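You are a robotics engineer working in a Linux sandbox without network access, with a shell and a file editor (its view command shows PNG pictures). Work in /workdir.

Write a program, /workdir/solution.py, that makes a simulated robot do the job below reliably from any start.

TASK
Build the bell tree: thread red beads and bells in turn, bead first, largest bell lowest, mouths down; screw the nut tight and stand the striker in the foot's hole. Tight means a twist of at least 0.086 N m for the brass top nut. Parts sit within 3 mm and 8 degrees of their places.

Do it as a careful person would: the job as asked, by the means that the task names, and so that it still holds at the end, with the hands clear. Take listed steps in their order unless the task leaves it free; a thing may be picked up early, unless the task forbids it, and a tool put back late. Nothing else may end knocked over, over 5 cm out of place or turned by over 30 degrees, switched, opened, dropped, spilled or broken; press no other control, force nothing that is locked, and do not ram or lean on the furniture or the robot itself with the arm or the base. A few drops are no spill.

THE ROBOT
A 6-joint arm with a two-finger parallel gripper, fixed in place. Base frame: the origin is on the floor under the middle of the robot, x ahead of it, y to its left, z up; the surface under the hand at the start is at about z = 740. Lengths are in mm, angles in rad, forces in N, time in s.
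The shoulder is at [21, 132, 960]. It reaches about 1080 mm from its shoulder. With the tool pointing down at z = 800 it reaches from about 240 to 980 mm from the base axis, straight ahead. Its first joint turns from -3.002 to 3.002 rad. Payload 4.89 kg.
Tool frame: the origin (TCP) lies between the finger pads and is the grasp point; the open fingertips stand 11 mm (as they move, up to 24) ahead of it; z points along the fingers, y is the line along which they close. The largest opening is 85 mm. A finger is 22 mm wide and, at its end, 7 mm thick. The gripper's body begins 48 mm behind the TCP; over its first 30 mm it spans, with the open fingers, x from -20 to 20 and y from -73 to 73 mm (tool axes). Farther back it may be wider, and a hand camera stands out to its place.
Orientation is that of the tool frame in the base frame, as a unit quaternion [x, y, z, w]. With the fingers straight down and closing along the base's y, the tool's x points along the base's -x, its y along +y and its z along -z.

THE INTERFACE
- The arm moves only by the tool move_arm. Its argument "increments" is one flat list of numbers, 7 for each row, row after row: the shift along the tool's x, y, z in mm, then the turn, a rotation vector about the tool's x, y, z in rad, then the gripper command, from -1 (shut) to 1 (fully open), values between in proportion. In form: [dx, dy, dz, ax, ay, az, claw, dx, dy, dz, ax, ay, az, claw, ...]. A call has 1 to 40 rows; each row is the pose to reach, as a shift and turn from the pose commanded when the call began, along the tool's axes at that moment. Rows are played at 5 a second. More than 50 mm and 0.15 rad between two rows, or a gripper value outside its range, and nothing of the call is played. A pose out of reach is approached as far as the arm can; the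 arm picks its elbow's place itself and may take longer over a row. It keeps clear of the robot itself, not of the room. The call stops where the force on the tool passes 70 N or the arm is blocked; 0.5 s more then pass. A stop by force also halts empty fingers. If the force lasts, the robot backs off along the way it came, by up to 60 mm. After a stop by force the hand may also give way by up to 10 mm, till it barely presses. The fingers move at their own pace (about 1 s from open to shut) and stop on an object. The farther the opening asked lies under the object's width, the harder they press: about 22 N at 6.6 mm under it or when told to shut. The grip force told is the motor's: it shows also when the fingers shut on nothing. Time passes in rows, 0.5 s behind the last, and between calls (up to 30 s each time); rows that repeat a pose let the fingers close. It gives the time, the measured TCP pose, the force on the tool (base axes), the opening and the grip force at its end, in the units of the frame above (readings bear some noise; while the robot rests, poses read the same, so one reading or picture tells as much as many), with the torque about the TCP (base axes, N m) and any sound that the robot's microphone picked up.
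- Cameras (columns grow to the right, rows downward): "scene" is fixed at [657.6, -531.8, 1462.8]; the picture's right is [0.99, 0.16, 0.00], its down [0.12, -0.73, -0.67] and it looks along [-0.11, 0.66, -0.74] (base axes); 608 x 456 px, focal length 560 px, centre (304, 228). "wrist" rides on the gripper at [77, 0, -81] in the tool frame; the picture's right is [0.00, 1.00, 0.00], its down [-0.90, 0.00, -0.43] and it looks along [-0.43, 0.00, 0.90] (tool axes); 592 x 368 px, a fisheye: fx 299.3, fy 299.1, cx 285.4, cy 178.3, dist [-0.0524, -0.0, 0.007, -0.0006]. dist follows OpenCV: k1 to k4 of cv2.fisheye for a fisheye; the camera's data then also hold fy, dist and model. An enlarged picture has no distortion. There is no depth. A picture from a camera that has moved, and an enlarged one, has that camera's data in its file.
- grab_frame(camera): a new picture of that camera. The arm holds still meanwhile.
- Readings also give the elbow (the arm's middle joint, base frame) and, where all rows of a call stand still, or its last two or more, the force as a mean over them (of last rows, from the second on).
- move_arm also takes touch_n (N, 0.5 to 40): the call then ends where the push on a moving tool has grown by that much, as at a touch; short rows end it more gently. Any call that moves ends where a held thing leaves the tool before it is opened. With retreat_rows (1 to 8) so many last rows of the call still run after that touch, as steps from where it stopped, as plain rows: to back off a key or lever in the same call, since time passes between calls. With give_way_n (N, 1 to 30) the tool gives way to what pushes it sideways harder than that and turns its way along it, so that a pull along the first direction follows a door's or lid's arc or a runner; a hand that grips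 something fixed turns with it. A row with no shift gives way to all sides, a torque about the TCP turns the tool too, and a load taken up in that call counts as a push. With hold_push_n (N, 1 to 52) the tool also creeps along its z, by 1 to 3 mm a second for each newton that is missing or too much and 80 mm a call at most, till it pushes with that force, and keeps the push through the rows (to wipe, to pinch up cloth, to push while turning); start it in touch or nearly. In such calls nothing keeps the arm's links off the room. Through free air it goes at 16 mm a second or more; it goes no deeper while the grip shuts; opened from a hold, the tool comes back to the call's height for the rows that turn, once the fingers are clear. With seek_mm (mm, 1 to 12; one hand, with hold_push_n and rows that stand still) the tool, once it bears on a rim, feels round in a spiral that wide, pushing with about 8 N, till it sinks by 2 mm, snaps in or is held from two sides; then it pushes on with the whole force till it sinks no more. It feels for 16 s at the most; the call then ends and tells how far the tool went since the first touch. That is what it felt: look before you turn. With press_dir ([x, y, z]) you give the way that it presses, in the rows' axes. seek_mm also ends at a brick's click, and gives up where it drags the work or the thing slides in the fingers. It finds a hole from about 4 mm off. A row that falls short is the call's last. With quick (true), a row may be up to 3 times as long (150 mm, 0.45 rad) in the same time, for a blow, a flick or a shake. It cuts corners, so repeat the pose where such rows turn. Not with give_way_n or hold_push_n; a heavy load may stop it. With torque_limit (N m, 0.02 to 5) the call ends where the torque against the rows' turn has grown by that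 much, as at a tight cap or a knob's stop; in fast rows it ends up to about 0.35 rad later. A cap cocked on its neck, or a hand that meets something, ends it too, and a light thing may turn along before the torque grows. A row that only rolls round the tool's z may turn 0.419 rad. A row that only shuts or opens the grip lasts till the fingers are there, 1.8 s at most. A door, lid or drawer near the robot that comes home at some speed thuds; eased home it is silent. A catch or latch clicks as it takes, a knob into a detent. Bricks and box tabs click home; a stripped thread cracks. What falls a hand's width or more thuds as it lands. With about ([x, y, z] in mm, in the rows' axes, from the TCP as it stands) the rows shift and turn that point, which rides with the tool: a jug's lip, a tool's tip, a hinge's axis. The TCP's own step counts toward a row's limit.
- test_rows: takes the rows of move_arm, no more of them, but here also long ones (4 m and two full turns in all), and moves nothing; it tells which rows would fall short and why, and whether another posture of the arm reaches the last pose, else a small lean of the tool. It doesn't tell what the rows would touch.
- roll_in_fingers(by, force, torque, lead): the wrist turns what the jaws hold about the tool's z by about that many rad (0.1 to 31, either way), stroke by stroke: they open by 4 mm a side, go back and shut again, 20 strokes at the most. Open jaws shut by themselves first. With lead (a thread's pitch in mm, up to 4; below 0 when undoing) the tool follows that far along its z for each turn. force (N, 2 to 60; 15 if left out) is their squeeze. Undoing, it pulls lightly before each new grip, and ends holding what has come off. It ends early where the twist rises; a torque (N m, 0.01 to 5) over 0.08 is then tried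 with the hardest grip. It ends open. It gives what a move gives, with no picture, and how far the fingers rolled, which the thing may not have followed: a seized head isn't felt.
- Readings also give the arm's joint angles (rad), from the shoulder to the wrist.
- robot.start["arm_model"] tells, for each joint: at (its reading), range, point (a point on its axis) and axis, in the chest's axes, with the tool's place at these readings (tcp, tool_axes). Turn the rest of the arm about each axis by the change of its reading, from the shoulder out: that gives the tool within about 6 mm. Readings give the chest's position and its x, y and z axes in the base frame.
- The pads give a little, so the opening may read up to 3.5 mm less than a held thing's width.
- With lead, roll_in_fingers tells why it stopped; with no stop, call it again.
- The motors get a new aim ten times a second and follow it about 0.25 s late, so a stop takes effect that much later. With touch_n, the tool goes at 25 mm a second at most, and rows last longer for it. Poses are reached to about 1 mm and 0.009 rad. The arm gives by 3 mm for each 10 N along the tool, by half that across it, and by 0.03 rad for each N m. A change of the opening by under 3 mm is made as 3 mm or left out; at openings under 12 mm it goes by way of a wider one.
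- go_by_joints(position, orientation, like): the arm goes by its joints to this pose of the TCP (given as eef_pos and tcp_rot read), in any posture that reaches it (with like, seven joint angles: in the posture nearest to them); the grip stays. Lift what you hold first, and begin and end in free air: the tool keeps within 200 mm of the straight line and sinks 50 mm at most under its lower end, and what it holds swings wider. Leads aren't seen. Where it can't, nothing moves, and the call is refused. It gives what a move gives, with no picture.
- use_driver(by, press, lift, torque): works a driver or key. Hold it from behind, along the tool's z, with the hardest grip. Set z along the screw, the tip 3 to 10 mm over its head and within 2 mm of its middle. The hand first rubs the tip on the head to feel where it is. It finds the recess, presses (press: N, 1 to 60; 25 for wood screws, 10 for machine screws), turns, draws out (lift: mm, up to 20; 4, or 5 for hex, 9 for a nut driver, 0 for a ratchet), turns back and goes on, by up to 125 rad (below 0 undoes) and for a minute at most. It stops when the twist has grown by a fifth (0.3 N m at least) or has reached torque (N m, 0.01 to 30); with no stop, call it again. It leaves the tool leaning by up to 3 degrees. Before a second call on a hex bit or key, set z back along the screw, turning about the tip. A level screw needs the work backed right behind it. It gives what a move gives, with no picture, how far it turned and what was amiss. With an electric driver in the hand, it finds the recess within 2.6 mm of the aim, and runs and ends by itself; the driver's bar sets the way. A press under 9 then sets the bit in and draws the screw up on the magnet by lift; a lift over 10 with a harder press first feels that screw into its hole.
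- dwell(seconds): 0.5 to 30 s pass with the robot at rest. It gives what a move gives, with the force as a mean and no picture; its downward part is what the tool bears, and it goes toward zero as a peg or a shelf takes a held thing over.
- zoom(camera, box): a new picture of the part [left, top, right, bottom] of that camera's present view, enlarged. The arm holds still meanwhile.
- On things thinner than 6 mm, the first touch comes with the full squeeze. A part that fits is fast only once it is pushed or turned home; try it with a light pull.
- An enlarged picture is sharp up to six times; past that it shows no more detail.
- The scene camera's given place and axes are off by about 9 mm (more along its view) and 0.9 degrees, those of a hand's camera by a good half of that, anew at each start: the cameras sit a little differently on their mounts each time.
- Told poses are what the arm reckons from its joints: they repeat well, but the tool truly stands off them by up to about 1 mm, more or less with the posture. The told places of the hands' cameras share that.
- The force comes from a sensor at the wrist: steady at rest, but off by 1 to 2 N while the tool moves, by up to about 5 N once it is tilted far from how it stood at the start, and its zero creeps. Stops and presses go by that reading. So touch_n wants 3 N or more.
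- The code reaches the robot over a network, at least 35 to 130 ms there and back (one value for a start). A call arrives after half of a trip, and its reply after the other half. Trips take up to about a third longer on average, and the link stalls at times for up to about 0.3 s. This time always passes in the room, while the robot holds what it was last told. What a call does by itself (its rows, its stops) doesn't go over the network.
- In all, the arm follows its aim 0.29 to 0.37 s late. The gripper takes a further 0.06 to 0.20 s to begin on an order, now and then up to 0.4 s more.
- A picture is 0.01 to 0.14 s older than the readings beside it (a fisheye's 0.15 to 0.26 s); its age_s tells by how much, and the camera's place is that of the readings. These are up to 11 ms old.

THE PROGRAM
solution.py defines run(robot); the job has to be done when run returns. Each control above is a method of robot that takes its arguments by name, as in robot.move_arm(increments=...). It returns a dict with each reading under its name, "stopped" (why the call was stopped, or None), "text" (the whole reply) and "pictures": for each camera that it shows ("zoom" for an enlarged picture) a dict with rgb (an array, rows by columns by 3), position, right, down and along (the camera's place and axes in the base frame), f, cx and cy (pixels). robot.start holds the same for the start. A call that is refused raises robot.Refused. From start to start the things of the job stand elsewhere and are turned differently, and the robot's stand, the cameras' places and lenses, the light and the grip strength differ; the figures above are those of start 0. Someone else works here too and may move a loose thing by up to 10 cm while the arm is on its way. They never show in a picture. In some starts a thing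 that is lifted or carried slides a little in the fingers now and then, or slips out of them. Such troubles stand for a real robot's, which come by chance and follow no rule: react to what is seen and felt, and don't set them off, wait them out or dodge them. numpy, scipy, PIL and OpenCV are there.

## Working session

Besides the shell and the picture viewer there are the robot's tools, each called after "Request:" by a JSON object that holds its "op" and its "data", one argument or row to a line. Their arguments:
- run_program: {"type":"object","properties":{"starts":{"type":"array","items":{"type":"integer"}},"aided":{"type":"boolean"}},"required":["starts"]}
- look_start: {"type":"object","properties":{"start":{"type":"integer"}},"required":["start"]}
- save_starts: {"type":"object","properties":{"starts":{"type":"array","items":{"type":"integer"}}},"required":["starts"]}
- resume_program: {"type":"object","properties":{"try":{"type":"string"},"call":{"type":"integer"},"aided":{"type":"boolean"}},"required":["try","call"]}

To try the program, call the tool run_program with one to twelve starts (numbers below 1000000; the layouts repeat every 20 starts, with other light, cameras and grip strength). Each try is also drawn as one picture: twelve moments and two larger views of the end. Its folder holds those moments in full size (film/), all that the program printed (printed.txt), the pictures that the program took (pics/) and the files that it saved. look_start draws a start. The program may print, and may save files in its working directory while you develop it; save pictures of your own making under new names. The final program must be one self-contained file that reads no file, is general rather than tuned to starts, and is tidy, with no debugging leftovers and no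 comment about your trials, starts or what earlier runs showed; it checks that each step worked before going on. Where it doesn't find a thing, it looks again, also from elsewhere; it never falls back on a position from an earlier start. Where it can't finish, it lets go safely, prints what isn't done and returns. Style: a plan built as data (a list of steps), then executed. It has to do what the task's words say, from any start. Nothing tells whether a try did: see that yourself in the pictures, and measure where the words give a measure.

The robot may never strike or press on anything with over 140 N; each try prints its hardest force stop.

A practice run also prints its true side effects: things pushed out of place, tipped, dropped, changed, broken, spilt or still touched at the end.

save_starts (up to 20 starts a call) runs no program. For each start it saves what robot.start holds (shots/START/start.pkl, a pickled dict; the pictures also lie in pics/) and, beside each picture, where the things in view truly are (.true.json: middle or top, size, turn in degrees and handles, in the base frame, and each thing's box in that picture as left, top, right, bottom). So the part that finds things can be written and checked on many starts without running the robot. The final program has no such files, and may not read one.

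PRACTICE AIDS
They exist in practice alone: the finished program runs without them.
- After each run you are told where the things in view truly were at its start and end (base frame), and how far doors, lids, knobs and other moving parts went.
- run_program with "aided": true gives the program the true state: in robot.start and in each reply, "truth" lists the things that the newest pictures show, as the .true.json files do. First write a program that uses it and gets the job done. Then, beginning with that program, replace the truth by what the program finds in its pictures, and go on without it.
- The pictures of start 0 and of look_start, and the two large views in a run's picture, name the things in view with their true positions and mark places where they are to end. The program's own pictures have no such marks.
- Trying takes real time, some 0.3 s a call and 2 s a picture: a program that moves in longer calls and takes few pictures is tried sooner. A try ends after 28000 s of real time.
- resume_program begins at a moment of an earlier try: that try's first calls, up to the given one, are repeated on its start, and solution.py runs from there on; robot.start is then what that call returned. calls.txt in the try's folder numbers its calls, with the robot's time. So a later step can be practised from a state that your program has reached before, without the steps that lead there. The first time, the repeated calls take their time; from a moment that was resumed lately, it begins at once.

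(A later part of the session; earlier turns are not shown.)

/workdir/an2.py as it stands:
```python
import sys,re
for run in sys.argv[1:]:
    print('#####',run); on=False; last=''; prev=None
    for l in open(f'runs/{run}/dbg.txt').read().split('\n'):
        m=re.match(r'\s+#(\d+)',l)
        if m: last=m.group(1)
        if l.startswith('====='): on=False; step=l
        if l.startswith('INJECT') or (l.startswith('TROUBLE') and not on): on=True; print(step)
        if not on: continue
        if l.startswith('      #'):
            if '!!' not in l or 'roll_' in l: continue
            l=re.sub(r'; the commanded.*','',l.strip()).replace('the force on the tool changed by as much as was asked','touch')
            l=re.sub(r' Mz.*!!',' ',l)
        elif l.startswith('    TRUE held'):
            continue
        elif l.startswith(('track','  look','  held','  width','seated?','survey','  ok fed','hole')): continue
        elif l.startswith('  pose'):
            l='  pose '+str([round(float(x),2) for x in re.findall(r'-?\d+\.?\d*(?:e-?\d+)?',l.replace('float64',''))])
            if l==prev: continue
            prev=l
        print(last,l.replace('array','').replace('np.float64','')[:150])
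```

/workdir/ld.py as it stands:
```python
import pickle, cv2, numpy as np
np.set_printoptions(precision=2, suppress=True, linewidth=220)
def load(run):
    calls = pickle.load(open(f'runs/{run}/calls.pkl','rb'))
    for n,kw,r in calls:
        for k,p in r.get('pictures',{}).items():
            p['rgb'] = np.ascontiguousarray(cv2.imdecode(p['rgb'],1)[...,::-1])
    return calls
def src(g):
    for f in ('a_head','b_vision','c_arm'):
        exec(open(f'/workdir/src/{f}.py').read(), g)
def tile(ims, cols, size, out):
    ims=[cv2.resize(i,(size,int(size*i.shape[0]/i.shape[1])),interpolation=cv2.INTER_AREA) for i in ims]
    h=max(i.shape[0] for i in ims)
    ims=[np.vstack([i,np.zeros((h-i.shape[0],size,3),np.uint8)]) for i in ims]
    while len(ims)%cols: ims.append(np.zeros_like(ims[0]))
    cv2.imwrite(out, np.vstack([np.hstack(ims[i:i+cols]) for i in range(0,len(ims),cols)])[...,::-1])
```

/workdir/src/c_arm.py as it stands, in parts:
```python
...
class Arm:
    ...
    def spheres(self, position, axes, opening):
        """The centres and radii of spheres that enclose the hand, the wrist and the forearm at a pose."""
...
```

```bash
cd /workdir; grep -n "INJECT layfoot" runs/018_start4/dbg.txt; awk '/INJECT layfoot/{f=1} f' runs/018_start4/dbg.txt | cut -c1-330 | head -40; python3 - <<'EOF'
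import pickle
c=pickle.load(open('/workdir/runs/018_start4/calls.pkl','rb'))
import re
for i,(n,kw,r) in enumerate(c):
    if i>280 and 'joint angles' in r: print(i,n,r['t'],r['eef_pos'],r['joint angles'],r['stopped'])
EOF
```

```text
424:INJECT layfoot bead
INJECT layfoot bead
  pose (np.float64(1.8999999999999997), -1.3, np.float64(6.0))
stage [584.14 102.28 816.16]
      #266 move_ 324.7 [538.6, -28.0, 876.9] F [-0.3, -0.1, 0.4] Mz 0.0 w 17.2 33.6  
    TRUE held red spacer bead [ 0.56  0.14 25.9 ] tilt 0
      #267 move_ 328.6 [551.1, 8.0, 985.2] F [0.2, 0.0, 0.1] Mz 0.0 w 17.2 33.3  
    TRUE held red spacer bead [-0.1   0.12 26.2 ] tilt 0
      #268 move_ 330.7 [585.1, 101.7, 984.4] F [-0.5, 0.0, 0.6] Mz 0.01 w 17.2 34.2  
    TRUE held red spacer bead [ 0.54  0.44 26.4 ] tilt 0
      #269 move_ 332.0 [583.9, 101.6, 876.9] F [-0.3, 0.2, 0.3] Mz 0.02 w 17.2 33.9  
    TRUE held red spacer bead [ 0.51  0.17 25.9 ] tilt 0
      #270 move_ 334.9 [584.1, 101.9, 877.5] F [-0.5, -3.0, -0.7] Mz 0.24 w 17.2 34.0  
    TRUE held red spacer bead [-0.03 -0.18 26.61] tilt 74
      #271 move_ 335.7 [584.4, 101.7, 876.0] F [-0.5, -2.9, -0.7] Mz 0.23 w 17.2 34.1  
    TRUE held red spacer bead [ 0.38 -0.   26.16] tilt 74
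      #272 move_ 336.8 [584.1, 101.7, 816.3] F [-0.5, -2.6, -1.1] Mz 0.23 w 17.2 34.1  
    TRUE held red spacer bead [ 0.15 -0.24 26.39] tilt 74
      #273 move_ 338.1 [584.2, 101.6, 816.2] F [-1.1, -2.5, -0.9] Mz 0.28 w 33.3 0.1  
    TRUE new red spacer bead [592.  89. 775.] tilt 90
      #274 move_ 339.1 [584.1, 101.9, 859.9] F [-0.5, -2.9, -1.2] Mz 0.22 w 33.3 0.1  
TROUBLE a pose was out of reach
      #275 grab_frame
      #276 grab_frame
      #277 dwell 340.3 [584.2, 101.9, 859.9] F [-0.7, -2.8, -1.0] Mz 0.23 w 33.3 0.1 {'seconds': 0.5} 
      #278 move_ 342.9 [602.2, 91.9, 848.0] F [22.0, -12.1, -13.2] Mz 0.17 w 42.9 0.1  !! stopped in row 3: the force on the tool passed its limit at 158 N (the readings are from after the stop); the commanded pose is now the measured one
    TRUE new red spacer bead [601.  95. 775.] tilt 90
      #279 move_ 345.0 [615.3, 81.5, 852.3] F [16.1, -23.8, -2.9] Mz 1.4 w 47.3 0.0  !! stopped in row 1: the force on the tool passed its limit at 97 N (the readings are from after the stop); the commanded pose is now the measured one
    TRUE new bell tree stand [646. 111. 840.] tilt 1
    TRUE new largest chime bell [645. 111. 785.] tilt 1
    TRUE new red spacer bead [613.  92. 777.] tilt 89
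      #280 dwell 346.1 [613.8, 83.7, 846.5] F [22.8, -8.6, -10.9] Mz -0.31 w 46.3 0.1 {'seconds': 0.5} 
      #281 move_ 349.7 [642.8, 68.6, 840.0] F [70.9, -54.4, 58.6] Mz 1.97 w 45.5 0.0  !! stopped in row 1: the force on the tool passed its limit at 136 N (the readings are from after the stop); the commanded pose is now the measured one
    TRUE new bell tree stand [676.  96. 842.] tilt 3
    TRUE new largest chime bell [674.  97. 786.] tilt 3
    TRUE new red spacer bead [642.  75. 779.] tilt 87
      #282 move_ 352.1 [736.1, 1.6, 803.3] F [168.5, -110.6, 83.1] Mz -1.65 w 45.5 0.1  !! stopped in row 1: the force on the tool passed its limit at 254 N (the readings are from after the stop); the commanded pose is now the measured one
    TRUE new bell tree stand [779.  25. 840.] tilt 1
    TRUE new largest chime bell [778.  26. 785.] tilt 2
    TRUE new red spacer bead [724.  14. 778.] tilt 80
      #283 dwell 352.8 [745.6, -20.7, 830.0] F [9.0, -9.9, -16.4] Mz 0.38 w 43.9 0.2 {'seconds': 0.5} !! stopped: the force on the tool passed its limit at 234 N (the readings are from after the stop); the commanded pose is now the measured one
281 move_arm 349.7 [642.8, 68.6, 840.0] [0.286, 0.909, 0.0, 1.906, 3.29, 2.882, -2.075] stopped in row 1: the force on the tool passed its limit at 136 N (the readings are from after the stop); the commanded pose is now the measured one
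282 move_arm 352.1 [736.1, 1.6, 803.3] [0.15, 1.047, 0.0, 1.6, 2.976, 2.899, -1.829] stopped in row 1: the force on the tool passed its limit at 254 N (the readings are from after the stop); the commanded pose is now the measured one
283 dwell 352.8 [745.6, -20.7, 830.0] [0.099, 0.925, 0.0, 1.621, 2.817, 2.749, -1.81] the force on the tool passed its limit at 234 N (the readings are from after the stop); the commanded pose is now the measured one
284 move_arm 354.6 [844.2, -107.6, 847.4] [-0.003, 1.159, 0.0, 1.19, 2.726, 2.997, -1.553] stopped in row 2: the arm was blocked (arm near the robot's body); the commanded pose is now the measured one
287 dwell 358.2 [933.5, -252.8, 880.8] [-0.171, 1.513, 0.0, 0.436, 2.902, 2.838, -1.707] the arm was blocked (forearm on something outside); the commanded pose is now the measured one
```

View /workdir/runs/018_start4/film.png

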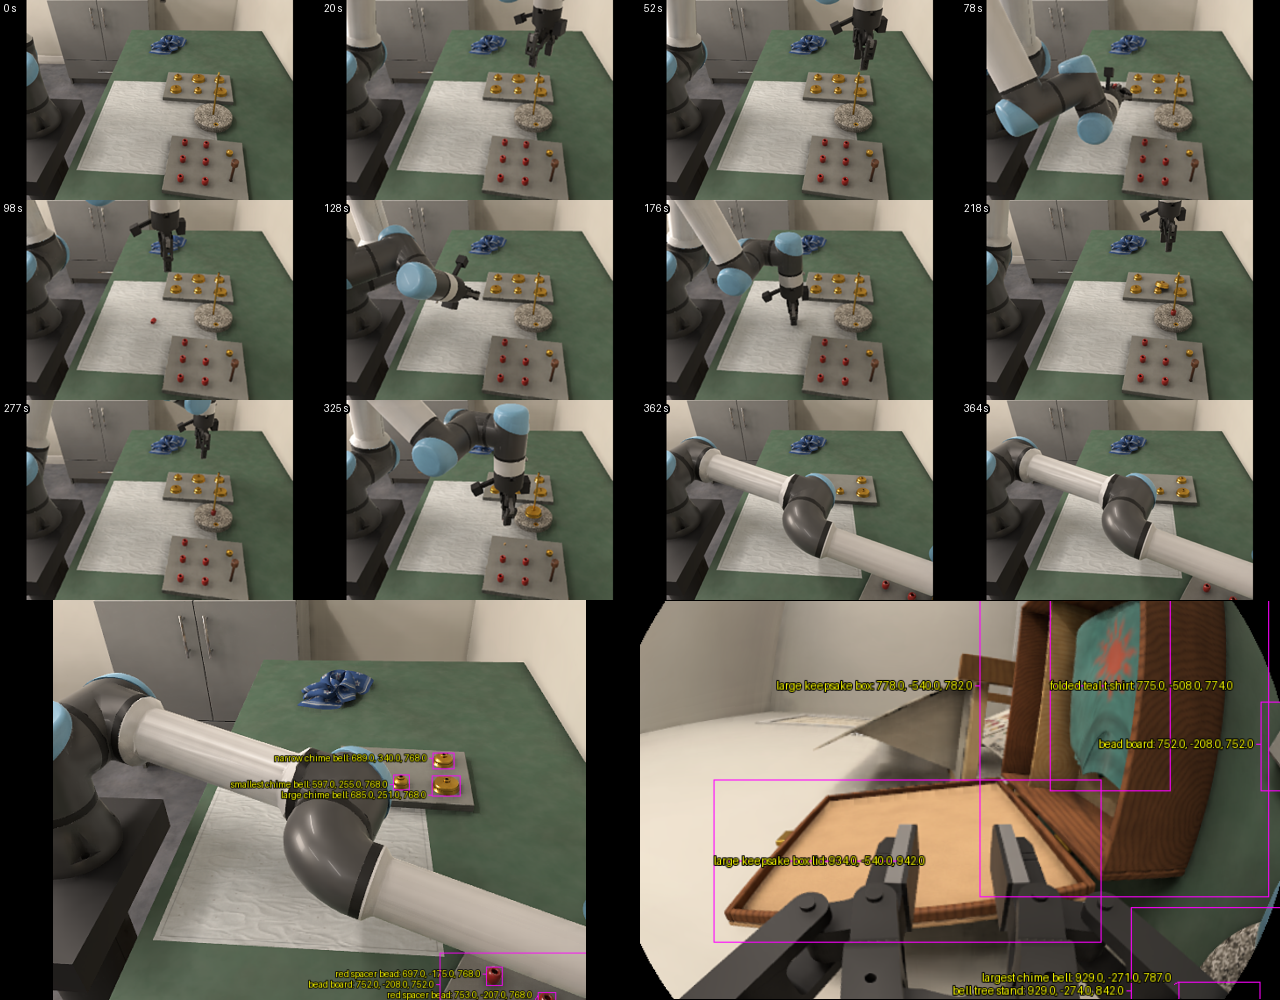

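```bash
cd /workdir; python3 - <<'EOF'
import pickle, numpy as np
np.set_printoptions(precision=2, suppress=True, linewidth=200)
c=pickle.load(open('/workdir/runs/018_start4/calls.pkl','rb'))
for i in range(269,288):
    n,kw,r=c[i]
    if 'joint angles' in r:
        print(i,n,r['eef_pos'],r['tcp_rot'],r['joint angles'])
        if 'increments' in kw: print(np.reshape(kw['increments'],(-1,7))[-1], len(kw['increments'])//7)
        if i in (274,278): print(r['text'])
EOF
for s in 0 3 7 18 19; do echo "== $s"; grep -B3 "out of reach" runs/018_start$s/dbg.txt | grep -v TRUE | cut -c1-150 | tail -n 12; done
```

```text
269 move_arm [583.9, 101.6, 876.9] [0.862, -0.507, 0.001, 0.002] [-0.059, 0.274, 0.0, 1.99, 2.264, 1.574, -2.136]
[ -0.35   0.2  107.86  -0.    -0.    -0.    -1.  ] 3
270 move_arm [584.1, 101.9, 877.5] [0.687, -0.403, 0.52, 0.308] [0.375, 0.738, 0.0, 2.098, 3.276, 2.838, -2.032]
[-0.14 -0.16  0.01  0.    1.3   0.   -1.  ] 11
271 move_arm [584.4, 101.7, 876.0] [0.688, -0.403, 0.52, 0.308] [0.375, 0.742, 0.0, 2.098, 3.278, 2.838, -2.032]
[-0.69  0.    0.19  0.    0.    0.   -1.  ] 1
272 move_arm [584.1, 101.7, 816.3] [0.688, -0.403, 0.52, 0.307] [0.374, 0.899, 0.0, 2.061, 3.398, 2.838, -2.033]
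[-57.81   0.    16.05   0.     0.     0.    -1.  ] 2
273 move_arm [584.2, 101.6, 816.2] [0.688, -0.403, 0.52, 0.308] [0.374, 0.899, 0.0, 2.059, 3.398, 2.838, -2.032]
[-0.08 -0.09 -0.13  0.    0.    0.   -0.22] 3
274 move_arm [584.1, 101.9, 859.9] [0.686, -0.404, 0.522, 0.306] [0.375, 0.787, 0.0, 2.089, 3.325, 2.84, -2.035]
[ 57.81  -0.   -16.05   0.     0.     0.    -0.22] 2
t: 339.1
eef_pos: [584.1, 101.9, 859.9]
tcp_rot: [0.686, -0.404, 0.522, 0.306]
contact_force: [-0.5, -2.9, -1.2]
moment: [-0.08, -0.08, 0.22]
width: 33.3
finger_force: 0.1
joint angles: [0.375, 0.787, 0.0, 2.089, 3.325, 2.84, -2.035]
elbow: [338.1, 117.0, 1259.9]
out of reach, approached as far as the arm can: row 2 (row 2: the arm would meet the robot's body; short by 16.0 mm and 0.0 rad)
joints allow a turn about the tool's z of: [2.793, -1.047]
chest position: [0.1, -0.0, 960.0]
chest axes: [[1.0, 0.0, 0.0], [0.0, 1.0, 0.0], [0.0, 0.0, 1.0]]
277 dwell [584.2, 101.9, 859.9] [0.686, -0.404, 0.522, 0.306] [0.375, 0.789, 0.0, 2.089, 3.325, 2.84, -2.035]
278 move_arm [602.2, 91.9, 848.0] [0.668, -0.415, 0.529, 0.319] [0.349, 0.857, 0.0, 2.023, 3.353, 2.875, -2.044]
[ 0.    0.    0.   -0.    0.   -0.    0.16] 3
t: 342.9
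eef_pos: [602.2, 91.9, 848.0]
tcp_rot: [0.668, -0.415, 0.529, 0.319]
contact_force: [22.0, -12.1, -13.2]
mean force: [29.17, -11.42, 1.82]
moment: [-0.51, -1.05, 0.17]
width: 42.9
finger_force: 0.1
joint angles: [0.349, 0.857, 0.0, 2.023, 3.353, 2.875, -2.044]
elbow: [358.9, 117.2, 1237.9]
joints allow a turn about the tool's z of: [2.618, -1.047]
chest position: [0.1, -0.0, 960.0]
chest axes: [[1.0, 0.0, 0.0], [0.0, 1.0, 0.0], [0.0, 0.0, 1.0]]
stops so far: 1, the hardest at 158 N
stopped in row 3: the force on the tool passed its limit at 158 N (the readings are from after the stop); the commanded pose is now the measured one
279 move_arm [615.3, 81.5, 852.3] [0.685, -0.409, 0.506, 0.328] [0.319, 0.826, 0.0, 2.007, 3.286, 2.833, -2.08]
[28.06 -0.37 -6.84 -0.    0.   -0.01  0.16] 1
280 dwell [613.8, 83.7, 846.5] [0.673, -0.416, 0.52, 0.322] [0.326, 0.86, 0.0, 1.998, 3.337, 2.855, -2.068]
281 move_arm [642.8, 68.6, 840.0] [0.658, -0.425, 0.517, 0.345] [0.286, 0.909, 0.0, 1.906, 3.29, 2.882, -2.075]
[0.   0.   0.   0.   0.   0.   0.47] 3
282 move_arm [736.1, 1.6, 803.3] [0.594, -0.509, 0.502, 0.368] [0.15, 1.047, 0.0, 1.6, 2.976, 2.899, -1.829]
[35.91  0.54 -8.38  0.    0.    0.01  0.47] 1
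283 dwell [745.6, -20.7, 830.0] [0.629, -0.537, 0.447, 0.341] [0.099, 0.925, 0.0, 1.621, 2.817, 2.749, -1.81]
284 move_arm [844.2, -107.6, 847.4] [-0.436, 0.614, -0.554, -0.355] [-0.003, 1.159, 0.0, 1.19, 2.726, 2.997, -1.553]
[ 0.    0.    0.   -0.02  0.   -0.05  0.41] 3
287 dwell [933.5, -252.8, 880.8] [-0.302, 0.705, -0.608, -0.205] [-0.171, 1.513, 0.0, 0.436, 2.902, 2.838, -1.707]
== 0
      #202 move_ 249.1 [675.2, 348.4, 1095.6] F [-2.0, -3.0, -0.5] Mz 0.41 w 56.4 21.8  
TROUBLE a pose was out of reach
== 3
  pose (np.float64(1.6), 0.9965984547917358, np.float64(6.0))
      #611 move_ 745.7 [787.8, -32.5, 1014.5] F [0.5, -1.8, -2.2] Mz -0.11 w 17.7 36.7  
TROUBLE a pose was out of reach
--
  pose (np.float64(1.6), 0.9332925947909441, np.float64(6.0))
      #669 move_ 826.1 [782.0, -31.1, 1031.4] F [0.8, -1.6, -1.6] Mz -0.1 w 17.7 37.2  
TROUBLE a pose was out of reach
== 7
      #134 move_ 154.7 [601.7, 241.4, 1046.0] F [3.7, -1.0, 4.0] Mz -0.37 w 56.4 44.6  
TROUBLE a pose was out of reach
--
      #501 move_ 589.2 [421.6, 55.5, 1042.3] F [3.6, -0.3, 4.5] Mz -0.33 w 30.8 44.6  
TROUBLE a pose was out of reach
== 18
--
  pose (np.float64(1.7000000000000002), 0.786217589894869, np.float64(6.0))
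      #401 move_ 479.8 [790.6, -25.1, 1008.9] F [-0.2, -1.1, 0.6] Mz -0.15 w 18.0 37.1  
TROUBLE a pose was out of reach
--
  pose (np.float64(1.7000000000000002), 0.7801018548995704, np.float64(6.0))
      #437 move_ 536.1 [786.2, -26.3, 1025.0] F [-0.6, -0.5, 0.3] Mz -0.08 w 17.6 36.2  
TROUBLE a pose was out of reach
--
  pose (np.float64(1.7000000000000002), 0.7787884723306862, np.float64(6.0))
      #485 move_ 605.2 [781.7, -26.4, 1034.8] F [0.2, -0.6, -0.2] Mz -0.13 w 17.3 37.1  
TROUBLE a pose was out of reach
== 19
      #418 move_ 515.6 [245.2, 19.0, 985.2] F [-0.5, 0.0, -0.3] Mz 0.02 w 85.0 0.0  
TROUBLE a pose was out of reach
--
      #428 dwell 523.9 [294.8, 144.2, 985.3] F [0.3, 0.0, 0.3] Mz 0.01 w 85.0 0.0 {'seconds': 0.5} 
      #429 zoom
      #430 move_ 525.4 [246.0, 20.9, 984.4] F [-0.7, 0.3, -0.7] Mz 0.01 w 85.0 0.1  
TROUBLE a pose was out of reach
--
      #440 dwell 533.7 [295.4, 144.6, 985.7] F [-1.2, -0.2, -0.4] Mz 0.01 w 85.0 0.1 {'seconds': 0.5} 
      #441 zoom
      #442 move_ 535.4 [245.0, 19.4, 984.7] F [-0.1, -0.7, -0.2] Mz 0.02 w 85.0 0.0  
TROUBLE a pose was out of reach
```

```bash
cd /workdir; python3 - <<'EOF'
import pickle, numpy as np, glob
np.set_printoptions(precision=2, suppress=True, linewidth=200)
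for f in sorted(glob.glob('/workdir/runs/01[2-8]_*/calls.pkl')):
    c=pickle.load(open(f,'rb'))
    for i,(n,kw,r) in enumerate(c):
        t=r.get('text','')
        if 'out of reach' in t and not ('018_start4' in f and i>275):
            print(f.split('/')[-2],i,r['eef_pos'],r['joint angles'],[l for l in t.split('\n') if 'out of reach' in l][0][48:200])
EOF
```

```text
017_start3 212 [382.5, -102.1, 906.5] [-0.862, -0.496, 0.0, 2.768, 2.702, 1.388, -0.393] row 6 (row 6: the arm would meet the robot's body; short by 13.0 mm and 0.07 rad)
017_start3 223 [415.2, -60.8, 914.4] [-0.555, -0.305, 0.0, 2.78, 3.077, 1.564, -0.003] row 3 (row 3: the arm would meet the robot's body; short by 9.0 mm and 0.0 rad)
017_start3 245 [382.0, -101.5, 905.2] [-0.86, -0.492, 0.0, 2.772, 2.709, 1.388, -0.389] row 6 (row 6: the arm would meet the robot's body; short by 12.0 mm and 0.052 rad)
017_start4 372 [526.8, -2.8, 891.4] [0.147, 0.939, 0.0, 2.272, 4.576, 2.583, -2.763] row 1 (row 1: the arm would meet the robot's body; short by 0.0 mm and 0.105 rad)
017_start4 373 [526.8, -2.8, 891.6] [0.148, 0.934, 0.0, 2.274, 4.561, 2.588, -2.796] row 1 (row 1: the arm would meet the robot's body; short by 0.0 mm and 0.157 rad)
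018_start0 201 [709.2, 300.3, 1105.1] [0.545, 0.548, 0.0, 1.335, 2.037, 2.649, -1.744] row 10 (row 10: the arm would meet the robot's body; short by 0.0 mm and 0.105 rad)
018_start18 242 [707.9, 160.5, 1091.2] [0.394, 1.023, 0.0, 0.604, -0.347, 2.892, 0.386] row 15 (row 15: the arm would meet the robot's body; short by 0.0 mm and 0.122 rad)
018_start18 401 [790.6, -25.1, 1008.9] [-0.063, 1.208, 0.0, 0.023, 0.641, 2.059, -0.611] row 6 (row 6: joint 3 at its end (1 is at the shoulder); short by 8.0 mm and 0.0 rad)
018_start18 405 [788.1, -25.2, 1018.6] [-0.063, 1.194, 0.0, 0.023, 0.632, 2.061, -0.607] row 1 (row 1: joint 3 at its end (1 is at the shoulder); short by 13.0 mm and 0.0 rad)
018_start18 407 [786.6, -25.6, 1023.8] [-0.063, 1.189, 0.0, 0.021, 0.625, 2.063, -0.609] row 1 (row 1: joint 3 at its end (1 is at the shoulder); short by 30.0 mm and 0.0 rad)
018_start18 437 [786.2, -26.3, 1025.0] [-0.063, 1.18, 0.0, 0.037, 0.632, 2.065, -0.621] row 7 (row 7: joint 3 at its end (1 is at the shoulder); short by 29.0 mm and 0.0 rad)
018_start18 441 [784.4, -25.9, 1034.0] [-0.061, 1.176, 0.0, 0.021, 0.618, 2.068, -0.618] row 1 (row 1: joint 3 at its end (1 is at the shoulder); short by 21.0 mm and 0.0 rad)
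018_start18 443 [783.1, -26.0, 1038.0] [-0.061, 1.162, 0.0, 0.04, 0.623, 2.072, -0.625] row 1 (row 1: joint 3 at its end (1 is at the shoulder); short by 16.0 mm and 0.0 rad)
018_start18 485 [781.7, -26.4, 1034.8] [-0.065, 1.173, 0.0, 0.023, 0.611, 2.063, -0.62] row 7 (row 7: joint 3 at its end (1 is at the shoulder); short by 18.0 mm and 0.0 rad)
018_start18 489 [779.7, -26.4, 1042.9] [-0.063, 1.164, 0.0, 0.021, 0.604, 2.066, -0.62] row 1 (row 1: joint 3 at its end (1 is at the shoulder); short by 10.0 mm and 0.0 rad)
018_start18 491 [778.7, -27.0, 1047.4] [-0.065, 1.152, 0.0, 0.033, 0.609, 2.061, -0.625] row 1 (row 1: joint 3 at its end (1 is at the shoulder); short by 6.0 mm and 0.0 rad)
018_start19 418 [245.2, 19.0, 985.2] [-0.703, -1.012, 0.0, 2.475, 1.463, 1.569, -0.813] row 4 (row 4: the arm would meet the robot's body; short by 12.0 mm and 0.0 rad)
018_start19 430 [246.0, 20.9, 984.4] [-0.696, -1.011, 0.0, 2.477, 1.463, 1.566, -0.813] row 4 (row 4: the arm would meet the robot's body; short by 14.0 mm and 0.0 rad)
018_start19 442 [245.0, 19.4, 984.7] [-0.705, -1.018, 0.0, 2.477, 1.461, 1.567, -0.813] row 4 (row 4: the arm would meet the robot's body; short by 12.0 mm and 0.0 rad)
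018_start3 611 [787.8, -32.5, 1014.5] [-0.136, 1.178, 0.0, 0.019, 0.665, 1.854, -0.442] row 7 (row 7: joint 3 at its end (1 is at the shoulder); short by 36.0 mm and 0.0 rad)
018_start3 615 [786.6, -33.1, 1019.5] [-0.136, 1.171, 0.0, 0.021, 0.661, 1.854, -0.442] row 1 (row 1: joint 3 at its end (1 is at the shoulder); short by 31.0 mm and 0.0 rad)
018_start3 617 [784.6, -33.2, 1028.9] [-0.136, 1.154, 0.0, 0.03, 0.661, 1.855, -0.442] row 1 (row 1: joint 3 at its end (1 is at the shoulder); short by 22.0 mm and 0.0 rad)
018_start3 669 [782.0, -31.1, 1031.4] [-0.133, 1.155, 0.0, 0.019, 0.646, 1.862, -0.452] row 7 (row 7: joint 3 at its end (1 is at the shoulder); short by 20.0 mm and 0.0 rad)
018_start3 673 [781.4, -30.5, 1036.3] [-0.133, 1.148, 0.0, 0.021, 0.646, 1.861, -0.452] row 1 (row 1: joint 3 at its end (1 is at the shoulder); short by 16.0 mm and 0.0 rad)
018_start3 675 [779.0, -30.9, 1043.2] [-0.133, 1.14, 0.0, 0.021, 0.639, 1.862, -0.454] row 1 (row 1: joint 3 at its end (1 is at the shoulder); short by 9.0 mm and 0.0 rad)
018_start4 274 [584.1, 101.9, 859.9] [0.375, 0.787, 0.0, 2.089, 3.325, 2.84, -2.035] row 2 (row 2: the arm would meet the robot's body; short by 16.0 mm and 0.0 rad)
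018_start7 133 [601.4, 202.1, 1091.2] [0.483, 0.942, 0.0, 0.822, -0.209, 2.594, 0.349] row 16 (row 16: the arm would meet the robot's body; short by 0.0 mm and 0.122 rad)
018_start7 500 [417.8, 20.3, 1090.7] [0.276, 0.476, 0.0, 1.758, -0.005, 2.637, 0.604] row 17 (row 17: the arm would meet the robot's body; short by 0.0 mm and 0.157 rad)
```

```bash
cd /workdir; cat > sc.py <<'EOF'
import pickle, numpy as np, glob
from ld import *
g={}; src(g); g['DBG']=print
from scipy.spatial.transform import Rotation
rows=[]
for f in sorted(glob.glob('/workdir/runs/01[278]_*/calls.pkl')):
    c=pickle.load(open(f,'rb'))
    class R: pass
    r=R(); s=c[0][2]; s['pictures']['wrist']['rgb']=cv2.imdecode(s['pictures']['wrist']['rgb'],1); r.start=s
    a=g['Arm'](r)
    for i,(n,kw,r) in enumerate(c):
        if 'eef_pos' not in r or ('018_start4' in f and i>275): continue
        pos=np.array(r['eef_pos']); ax=Rotation.from_quat(r['tcp_rot']).as_matrix()
        cen,rad=a.spheres(pos,ax,r['width'])
        hand,hr=cen[:-8],rad[:-8]
        fore=np.linspace(cen[-6],cen[-1],12)
        d=(np.linalg.norm(hand[:,None]-fore,axis=2)-hr[:,None]); k=np.unravel_index(d.argmin(),d.shape)
        rows.append((d.min(), 'meet' in r['text'], f.split('/')[-2], i, r['joint angles'][3:6], k, round(g['gap'](pos,a.shoulder))))
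rows.sort(key=lambda x:x[0])
for x in rows:
    if x[1]: print('MEET', round(x[0]), *x[2:])
last=None
for x in [x for x in rows if not x[1]][:60]:
    if (x[2],round(x[0]/5))!=last: print(round(x[0]), *x[2:])
    last=(x[2],round(x[0]/5))
print('normal runs', min(x[0] for x in rows if x[2].startswith('012')), min(x[-1] for x in rows if x[2].startswith('012')))
EOF
python3 sc.py
```

```text
MEET -23 018_start7 133 [0.822, -0.209, 2.594] (np.int64(10), np.int64(3)) 578
MEET -7 018_start18 242 [0.604, -0.347, 2.892] (np.int64(10), np.int64(2)) 667
MEET 4 018_start7 500 [1.758, -0.005, 2.637] (np.int64(10), np.int64(3)) 358
MEET 43 017_start4 372 [2.272, 4.576, 2.583] (np.int64(9), np.int64(2)) 467
MEET 43 017_start4 373 [2.274, 4.561, 2.588] (np.int64(9), np.int64(2)) 467
MEET 65 018_start4 274 [2.089, 3.325, 2.84] (np.int64(6), np.int64(0)) 534
MEET 75 018_start0 201 [1.335, 2.037, 2.649] (np.int64(9), np.int64(0)) 715
MEET 136 018_start19 442 [2.477, 1.461, 1.567] (np.int64(9), np.int64(0)) 186
MEET 136 018_start19 418 [2.475, 1.463, 1.569] (np.int64(9), np.int64(0)) 186
MEET 137 018_start19 430 [2.477, 1.463, 1.566] (np.int64(9), np.int64(0)) 187
MEET 137 017_start3 223 [2.78, 3.077, 1.564] (np.int64(9), np.int64(0)) 360
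MEET 147 017_start3 245 [2.772, 2.709, 1.388] (np.int64(9), np.int64(0)) 338
MEET 147 017_start3 212 [2.768, 2.702, 1.388] (np.int64(9), np.int64(0)) 338
-18 018_start7 137 [0.731, -0.166, 2.548] (np.int64(10), np.int64(3)) 593
-8 018_start18 246 [0.574, -0.237, 2.836] (np.int64(10), np.int64(2)) 672
18 018_start7 504 [1.731, 0.141, 2.58] (np.int64(10), np.int64(3)) 366
34 017_start0 340 [1.833, 1.634, 2.665] (np.int64(10), np.int64(0)) 474
36 018_start19 270 [2.395, 1.969, 2.772] (np.int64(10), np.int64(0)) 324
37 018_start0 624 [1.676, 1.197, 2.623] (np.int64(10), np.int64(0)) 489
38 018_start0 625 [1.728, 1.414, 2.62] (np.int64(10), np.int64(0)) 488
41 017_start4 367 [2.347, 4.419, 2.697] (np.int64(9), np.int64(2)) 411
43 017_start4 368 [2.3, 4.424, 2.702] (np.int64(9), np.int64(2)) 441
56 017_start4 379 [2.374, 4.362, 2.588] (np.int64(9), np.int64(2)) 455
57 018_start19 146 [0.627, 0.721, 2.347] (np.int64(10), np.int64(1)) 673
57 017_start4 374 [2.384, 4.376, 2.566] (np.int64(9), np.int64(2)) 455
58 018_start19 158 [0.634, 0.744, 2.346] (np.int64(10), np.int64(1)) 674
63 018_start19 156 [0.674, 0.887, 2.346] (np.int64(10), np.int64(1)) 673
64 017_start4 366 [2.459, 3.807, 2.841] (np.int64(9), np.int64(1)) 372
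65 018_start3 181 [1.585, 1.894, 2.375] (np.int64(10), np.int64(0)) 589
65 017_start4 365 [2.546, 3.257, 2.84] (np.int64(6), np.int64(0)) 373
65 017_start7 221 [1.543, 1.672, 2.356] (np.int64(10), np.int64(0)) 579
65 018_start4 270 [2.098, 3.276, 2.838] (np.int64(6), np.int64(0)) 534
65 017_start7 220 [1.433, 1.44, 2.353] (np.int64(10), np.int64(0)) 579
65 018_start4 272 [2.061, 3.398, 2.838] (np.int64(6), np.int64(0)) 534
66 017_start7 376 [1.541, 1.669, 2.351] (np.int64(10), np.int64(0)) 579
normal runs 135.2792961165818 370
```

```bash
cd /workdir; python3 an2.py 018_start19 018_start7 018_start0 | cut -c1-160
```

```text
##### 018_start19
===== thread the bead
58 INJECT drop bead
63 #63 move_ 74.0 [586.9, 9.6, 955.3] F [0.1, -0.1, 0.2]  heard: thud
63     TRUE new red spacer bead [586.   9. 776.] tilt 0
63 TROUBLE injected slip
75   pose [0.0, -0.3, -21.07]
98 #98 move_ 112.3 [586.4, 62.5, 893.6] F [-0.2, -0.3, -0.6]  heard: thud
98     TRUE new red spacer bead [579.  62. 776.] tilt 0
102   ok seated bead ((1.2908438821185655), 0.29499115823753586)
===== thread the largest bell
118 INJECT drop largest bell
121 #121 move_ 136.2 [596.0, 199.4, 954.6] F [-0.8, 0.5, -0.8]  heard: thud
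121     TRUE new largest chime bell [672. 259. 768.] tilt 176
121     TRUE new narrow chime bell [697. 303. 768.] tilt 0
121 TROUBLE injected slip
144 examined largest bell 4 (([674.14, 259.51, 768.33]), ([ 0.03,  0.02, -1.  ]), (758.1170680407764), 0.20289518398925202)
144   pose [1.2, -1.2, 6.0]
157 setting upright 1.91
157   pose [1.8, 0.93, 2.0]
157 set down [614.29 283.7  801.21] [608.46 300.11 758.08] 0.93
164     TRUE new largest chime bell [594. 338. 768.] tilt 180
164   pose [0.0, 0.0, 6.0]
169 not there largest bell 115
184 examined largest bell 4 (([595.1, 338.5, 768.8]), ([ 0.02,  0.02, -1.  ]), (758.6634565486329), 0.17245567119461636)
184   pose [1.1, -1.2, 6.0]
197 setting upright 1.92
197   pose [1.8, 0.94, 2.0]
197 set down [614.45 283.26 802.32] [608.46 300.11 758.08] 0.94
204     TRUE new largest chime bell [592. 410. 750.] tilt 0
204   pose [0.0, 0.0, 6.0]
209 not there largest bell 115
224 examined largest bell 4 (([593.19, 410.4 , 749.22]), ([ 0., -0.,  1.]), (739.0732711502341), 0.13633685245186922)
247 #247 move_ 296.0 [579.1, 62.7, 893.2] F [-0.3, -0.3, -0.4]  heard: thud
247     TRUE new largest chime bell [579.  62. 783.] tilt 0
251   ok seated largest bell ((1.998197338093405), 0.6185437235473602)
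===== thread the bead
267 INJECT lay bead
267   pose [1.5, -1.3, 6.0]
267 stage [383.92   4.15 785.66]
273     TRUE new red spacer bead [405.  67. 749.] tilt 90
275 TROUBLE injected slip
298 examined bead 4 (([405.97,  67.37, 748.55]), ([ 0.53, -0.85, -0.02]), (739.4510692999884), 0.22269882209954783)
298   pose [2.02, -0.9, 6.0]
311 setting upright 0.65
311   pose [1.8, 0.65, 6.0]
311 set down [613.94 284.68 785.42] [608.46 300.11 758.08] 0.65
317 #317 move_ 382.5 [614.6, 284.6, 786.0] F [0.6, 0.3, 0.1]  stopped in row 15: touch
318     TRUE new red spacer bead [609. 300. 768.] tilt 0
318   pose [0.0, 0.0, 6.0]
343     TRUE new red spacer bead [579.  62. 803.] tilt 0
347   ok seated bead ((-0.12837053189980452), 0.22574639307809183)
===== take the smallest
388 INJECT small smallest bell
388   pose [-2.0, -2.5, 6.0]
388 stage [ 383.79    8.21 1031.96]
394 #394 move_ 485.8 [384.5, 7.5, 1032.2] F [5.1, 3.2, -2.2]  heard: thud
394     TRUE new smallest chime bell [308.  17. 750.] tilt 0
396 TROUBLE injected slip
404   pose [0.0, 0.0, 6.0]
408 not there smallest bell 115
418 TROUBLE a pose was out of reach
430 TROUBLE a pose was out of reach
442 TROUBLE a pose was out of reach
447 FAILED
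===== take the nut
460 INJECT drop nut
465 #465 move_ 560.2 [605.8, 14.2, 955.6] F [-0.5, 0.4, 0.0]  heard: thud
465     TRUE new brass top nut [604.  14. 775.] tilt 0
465 TROUBLE injected slip
486 examined nut 4 (([589.8 ,  12.98, 765.78]), ([-0.41, -0.05,  0.91]), (753.6252750290741), 0.8680154279490517)
486   pose [-0.6, -0.3, -20.63]
490   pose [-0.5, -0.3, -20.63]
497 #497 move_ 591.6 [599.2, 8.8, 791.0] F [-0.3, -0.8, 0.1]  stopped in row 3: touch
497 TROUBLE the fingers met something
502     TRUE new largest chime bell [577.  64. 783.] tilt 0
502     TRUE new large chime bell [577.  63. 872.] tilt 0
502   pose [0.8, 0.3, -25.26]
503     TRUE new large chime bell [576.  64. 932.] tilt 36
507   pose [0.9, 0.3, -25.26]
516 setting upright 0.29
516   pose [0.9, 0.29, 6.0]
516 set down [604.45 203.89 786.8 ] [608.08 209.69 758.08] 0.29
521 #521 move_ 623.0 [604.5, 203.8, 786.8] F [-0.4, 0.2, 0.7]  stopped in row 15: touch
522     TRUE new brass top nut [608. 209. 767.] tilt 0
522   pose [0.8, 0.0, 6.0]
548 #548 move_ 655.1 [609.4, 209.1, 784.2] F [-0.2, -0.4, 0.0]  stopped in row 12: touch
===== stand the striker in the foot's hole
567 INJECT lay striker
567   pose [1.0, -1.3, 6.0]
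567 stage [372.95  93.16 785.66]
575     TRUE new wooden striker [336.  43. 747.] tilt 86
577 TROUBLE injected slip
589 striker None
592   pose [0.0, 0.3, 6.0]
596 not there striker 115
611 examined striker 4 (([337.33,  44.14, 746.06]), ([0.3 , 0.95, 0.05]), (738.5519933238846), 0.3579185770087255)
611   pose [1.15, -0.9, 6.0]
624   pose [1.6, 0.62, 6.0]
636 #636 move_ 758.2 [588.8, -4.0, 862.1] F [0.2, 1.1, -0.7]  stopped in row 11: touch
637 #637 move_ 761.3 [588.9, -4.3, 844.4] F [0.2, 1.9, -0.1]  stopped in row 13: touch
638     TRUE new wooden striker [586.  12. 794.] tilt 3
645 striker (([-0.59, -3.18,  0.  ]), 0.016620041910697058)
645 
##### 018_start7
===== thread the bead
58 INJECT drop bead
63 #63 move_ 73.3 [611.2, -90.7, 954.7] F [0.0, 0.8, 0.5]  heard: thud
63     TRUE new red spacer bead [611. -90. 776.] tilt 0
63 TROUBLE injected slip
87 examined bead 4 (([611.01, -89.22, 775.84]), ([-0.01,  0.01,  1.  ]), (765.7324671322185), 0.13974197505108293)
87   pose [-0.6, 0.0, 2.59]
110 #110 move_ 124.6 [614.6, -38.8, 892.7] F [0.0, 0.5, 0.3]  heard: thud
110     TRUE new red spacer bead [615. -39. 776.] tilt 0
114   ok seated bead ((1.3875116680267183), 0.4232613585395706)
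===== thread the largest bell
130 INJECT flip largest bell
130   pose [1.6, -2.5, 6.0]
130 stage [ 600.24  202.08 1031.26]
134 TROUBLE a pose was out of reach
141 #141 move_ 167.3 [600.4, 202.2, 779.5] F [-0.1, 0.2, 0.8]  stopped in row 13: touch
147   pose [0.0, 0.0, 6.0]
171 #171 move_ 204.8 [614.6, -38.5, 892.0] F [0.1, 0.1, 0.3]  heard: thud
171     TRUE new largest chime bell [615. -39. 783.] tilt 0
175   ok seated largest bell ((1.9169421160501088), 0.795280049695879)
===== thread the bead
188 INJECT drop bead
193 #193 move_ 227.7 [594.0, -76.6, 954.4] F [-0.4, 0.6, 0.1]  heard: thud
193     TRUE new red spacer bead [ 341. -343.  749.] tilt 90
193 TROUBLE injected slip
194     TRUE new red spacer bead [ 335. -343.  749.] tilt 90
195     TRUE new red spacer bead [ 329. -344.  749.] tilt 90
196     TRUE new red spacer bead [ 228. -356.  749.] tilt 90
197     TRUE new red spacer bead [ 200. -359.  749.] tilt 90
232     TRUE new red spacer bead [615. -39. 803.] tilt 0
236   ok seated bead ((0.7932947909343966), 0.20939733126565782)
===== thread the bead
482 TROUBLE no bead is found
484 FAILED
===== thread the smallest bell
497 INJECT small smallest bell
497   pose [1.5, -2.5, 6.0]
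497 stage [ 417.06   19.99 1031.26]
501 TROUBLE a pose was out of reach
508 #508 move_ 601.7 [596.9, 112.8, 782.8] F [-0.7, -0.4, 0.0]  stopped in row 13: touch
514   pose [0.0, 0.0, 6.0]
538     TRUE new smallest chime bell [615. -39. 905.] tilt 1
542 CHECK FAILED
545   pose [0.8, 0.0, 6.0]
549 not there smallest bell 115
564 examined smallest bell 3 (([624.57, -96.21, 754.15]), ([-0.97, -0.22, -0.01]), (737.898405505211), 6.713014504925471)
576 examined smallest bell 4 (([ 674.68, -208.92,  759.3 ]), ([-0.9 , -0.29, -0.34]), (746.1228583298097), 4.007405194635526)
622     TRUE new folded teal t-shirt [ 779. -659.  754.] tilt 0
628 TROUBLE no smallest bell is found
630 FAILED
630 
##### 018_start0
===== thread the bead
58 INJECT lay bead
58   pose [-0.8, -1.3, 6.0]
58 stage [543.89  71.41 785.46]
64     TRUE new red spacer bead [617.  46. 749.] tilt 90
65     TRUE new red spacer bead [634.  47. 749.] tilt 90
66 TROUBLE injected slip
89 examined bead 4 (([635.55,  47.08, 748.99]), ([ 0.09, -1.  , -0.  ]), (739.9784730244774), 0.1882803675337469)
89   pose [-1.57, -1.05, 6.0]
101 #101 move_ 119.1 [637.2, 27.5, 782.2] F [0.4, -2.2, 0.2]  stopped in row 3: touch
101 TROUBLE the fingers met something
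111   pose [1.57, -1.05, 6.0]
125 setting upright 0.52
125   pose [1.6, 0.52, 6.0]
125 set down [637.08  33.05 768.38] [635.29  47.61 739.88] 0.52
132 #132 move_ 162.4 [637.1, 32.9, 768.8] F [-0.2, -0.4, 0.1]  stopped in row 15: touch
133   pose [0.8, 0.0, 6.0]
142 not it bead [635.74  47.2  739.88] 0.53
155 examined bead 4 (([636.34,  46.92, 748.96]), ([-0.1 ,  0.03,  0.99]), (738.3493768088282), 0.27202397430450415)
178 #178 move_ 220.3 [743.9, 71.3, 893.0] F [-0.3, 0.1, 0.1]  heard: thud
178     TRUE new red spacer bead [744.  71. 776.] tilt 180
182   ok seated bead ((1.1322033059093428), 0.3804790762362105)
===== thread the largest bell
198 INJECT flip largest bell
198   pose [2.1, -2.5, -22.81]
198 stage [ 708.9   299.67 1044.83]
202 TROUBLE a pose was out of reach
209 #209 move_ 261.5 [709.8, 299.0, 779.9] F [-0.3, -0.3, 0.0]  stopped in row 12: touch
215   pose [0.0, 0.0, 6.0]
239 #239 move_ 299.1 [746.0, 71.8, 892.9] F [-0.5, 0.0, -0.4]  heard: thud
239     TRUE new largest chime bell [744.  72. 783.] tilt 0
243   ok seated largest bell ((2.10380462531748), 0.9021239394375561)
===== thread the large bell
287 INJECT drop large bell
292 #292 move_ 360.5 [784.0, 175.5, 955.4] F [-0.7, 0.4, -0.6]  heard: thud
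292     TRUE new large chime bell [782. 181. 768.] tilt 0
292 TROUBLE injected slip
327     TRUE new large chime bell [744.  71. 810.] tilt 0
331   ok seated large bell ((2.393746785524627), 0.7387004714187612)
===== screw the nut tight
581 INJECT half
581 TROUBLE injected half nut
596   roll 21.52 ['chest axes: [[1.0, 0.0, 0.0], [0.0, 1.0, 0.0], [0.0, 0.0, 1.0]]', 'fingers rolled: 6.301', 'strokes: 4']
598     TRUE new brass top nut [744.  72. 938.] tilt 0
598   roll 11.52 ['chest axes: [[1.0, 0.0, 0.0], [0.0, 1.0, 0.0], [0.0, 0.0, 1.0]]', 'fingers rolled: 18.5', 'strokes: 7']
600   roll 13.32 ['fingers rolled: 13.003', 'strokes: 7', 'stopped: the twist at the wrist rose to the torque asked for']
601   roll 13.32 ['fingers rolled: 0.017', 'strokes: 2', 'stopped: the twist at the wrist rose to the torque asked for']
605   ok seated nut ((1.263595222672052), 0.08557724811998628)
===== stand the striker in the foot's hole
621 INJECT lay striker
621   pose [1.3, -1.3, 6.0]
621 stage [545.21  56.3  785.46]
627     TRUE new wooden striker [594. -27. 747.] tilt 86
629 TROUBLE injected slip
641 striker None
644   pose [0.0, 0.3, 6.0]
648 not there striker 115
663 examined striker 4 (([596.37, -27.53, 746.18]), ([0.68, 0.73, 0.04]), (738.3000439344102), 0.4130564962287492)
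663   pose [0.72, -0.45, -31.31]
667   pose [0.72, -0.45, -31.37]
676   pose [1.4, 1.08, 6.0]
688 #688 move_ 1056.1 [740.8, 1.9, 857.1] F [0.5, -3.5, 1.3]  stopped in row 10: touch
688 striker bears -2.21
696 #696 move_ 1066.9 [740.2, -3.4, 837.4] F [0.4, -2.3, 1.0]  stopped in row 9: touch
697     TRUE new wooden striker [741.  22. 794.] tilt 0
704 striker (([-0.94,  1.02,  0.  ]), 0.021338601565492537)
704 
```

```bash
cd /workdir; grep -h "slipped\|While" runs/01[0-6]_*/printed.txt | sort | uniq -c | sort -rn | head -30; grep -h "slipped out" runs/01[78]_*/printed.txt | sort | uniq -c; python3 an.py 012_start{8,9,10,11,12,13,14,15,16,17,18,25} | grep -B1 -A3 "TROUBLE" | cut -c1-150 | head -70
```

```text
      4 While trying to thread the largest bell: the largest bell slipped out of the fingers.
      3 While trying to thread the large bell: the large bell slipped out of the fingers.
      2 While trying to thread the narrow bell: the narrow bell slipped out of the fingers.
      2 While trying to thread the bead: the bead slipped out of the fingers.
      2 While trying to stand the striker in the foot's hole: no striker is found.
      1 While trying to thread the little bell: the little bell slipped out of the fingers.
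      1 While trying to thread the large bell: no large bell is found.
      1 While trying to thread the bead: the fingers met something.
      1 While trying to find and measure the stand: the rod's tip isn't seen.
      1 While trying to take the smallest: the smallest bell slipped out of the fingers.
      1 While trying to thread the large bell: the large bell slipped out of the fingers.
      1 While trying to thread the largest bell: the largest bell slipped out of the fingers.
===== find and measure the stand
TROUBLE the rod's tip isn't seen
#78 move_ 97.6 [518.3, 17.1, 960.6] F [-0.2, 0.1, -0.1] Mz 0.02 w 0.0 22.5 {'touch_n': 3.0} !! stopped in row 21: touch
calib [-0.1722, 1.5482, -5.4683, 0.0037, 0.0025, -0.0032] 0.19 rise 3.84 foot [518.5   13.25 765.88]
===== thread the largest bell
--
   #90 SLID largest chime bell [ 0.35  0.18 21.7 ] -> [4.00e-02 1.70e-01 4.14e+01] tilt 0
TROUBLE the largest bell slipped out of the fingers
seated? largest bell None
   #110 SLID largest chime bell [4.00e-02 1.70e-01 4.14e+01] -> [ 0.6   0.38 21.4 ] tilt 0
===== thread the large bell
--
grip doubtful 44.8 1.0
TROUBLE the largest bell slipped out of the fingers
seated? largest bell None
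===== thread the bead
#260 move_ 306.9 [573.5, 12.8, 951.4] F [-0.9, 0.4, 0.8] Mz 0.02 w 18.1 20.5 {'touch_n': 7} !! stopped in row 10: touch
--
grip doubtful 30.0 0.0
TROUBLE the narrow bell slipped out of the fingers
seated? narrow bell (np.float64(-23.815627783247464), 1.647773559763366)
not there narrow bell 115
   #313 SLID narrow chime bell [-0.67  0.32 24.1 ] -> [-0.94  0.33 27.5 ] tilt 0
--
grip doubtful 14.8 1.5
TROUBLE the largest bell slipped out of the fingers
seated? largest bell None
===== thread the large bell
#169 move_ 198.3 [764.9, 228.3, 877.3] F [0.0, 0.4, 0.1] Mz -0.01 w 32.8 1.3  !! stopped in row 2: the held thing left the tool
grip doubtful 32.8 1.3
TROUBLE the large bell slipped out of the fingers
seated? large bell (np.float64(-19.10333309377529), 0.45771431037111204)
   #193 TRUE new large chime bell [739. 161. 762.] tilt 28
grip doubtful 27.6 0.8
TROUBLE the large bell slipped out of the fingers
seated? large bell (np.float64(-19.15129224099394), 0.4635999612682657)
not there large bell 115
not it large bell [736.64 164.15 757.88] 0.66
--
not there large bell 115
TROUBLE no large bell is found
##### 012_start14
===== find and measure the stand
#38 move_ 53.3 [691.4, 100.9, 960.2] F [0.1, 0.2, 0.8] Mz 0.0 w 0.0 20.3 {'touch_n': 3.0} !! stopped in row 36: touch
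--
grip doubtful 18.9 1.4
TROUBLE the largest bell slipped out of the fingers
seated? largest bell None
not there largest bell 115
===== thread the large bell
--
grip doubtful 40.5 0.1
TROUBLE the large bell slipped out of the fingers
seated? large bell (np.float64(-20.17593029716852), 0.43603224734962215)
===== thread the bead
   #206 TRUE new red spacer bead [ 697. -100.  768.] tilt 0
grip doubtful 0.0 24.7
TROUBLE the bead slipped out of the fingers
seated? bead None
not there bead 115
#232 move_ 268.1 [696.4, -98.5, 786.9] F [-0.5, 1.4, 0.6] Mz 0.0 w 38.4 0.2 {'touch_n': 5} !! stopped in row 5: touch
TROUBLE the fingers met something
seated? bead None
#261 move_ 297.6 [690.4, 14.5, 951.9] F [0.0, 1.2, -0.4] Mz -0.04 w 17.7 36.5 {'touch_n': 7} !! stopped in row 9: touch
  TOUCH at 8.39
--
grip doubtful 0.9 1.5
TROUBLE the little bell slipped out of the fingers
seated? little bell (np.float64(-28.11757168011843), 1.6780782379356447)
===== thread the bead
```

```bash
cd /workdir; python3 - <<'EOF'
import json,glob,numpy as np
for s in range(20):
    things={}
    for f in glob.glob(f'shots/{s}/**/*.true.json',recursive=True):
        d=json.load(open(f)); d=d if isinstance(d,list) else d.get('things',d)
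        for t in d: things[t['name']]=t
    st=[t for n,t in things.items() if 'stand' in n and 'bell' in n]
    c=np.array(st[0]['centre']) if st else None
    out=[]
    for n,t in things.items():
        if any(w in n for w in ('bell','bead','striker','nut')): continue
        p=t.get('centre') or t.get('top'); sz=t.get('size')
        out.append(f"{n[:18]} d={np.hypot(*(np.array(p)-c)[:2]):.0f} z={p[2]:.0f} {[round(x) for x in sz] if sz else ''}")
    print(s, c, out)
EOF
```

```text
0 [744.  72. 838.] []
1 [571.   8. 838.] []
2 [734. -42. 838.] []
3 [676.  -2. 838.] []
4 [636. 113. 838.] []
5 [420. 654. 838.] []
6 [704.  58. 838.] []
7 [615. -39. 838.] []
8 [596.   9. 838.] []
9 [763.   4. 838.] []
10 [633. -38. 838.] []
11 [574.  14. 838.] []
12 [745. -43. 838.] []
13 [650.  65. 838.] []
14 [691.  97. 838.] []
15 [760.  11. 838.] []
16 [688.  14. 838.] ['yellow baby t-shir d=701 z=772 ']
17 [694. 122. 838.] []
18 [694.  20. 838.] []
19 [579.  62. 838.] []
```

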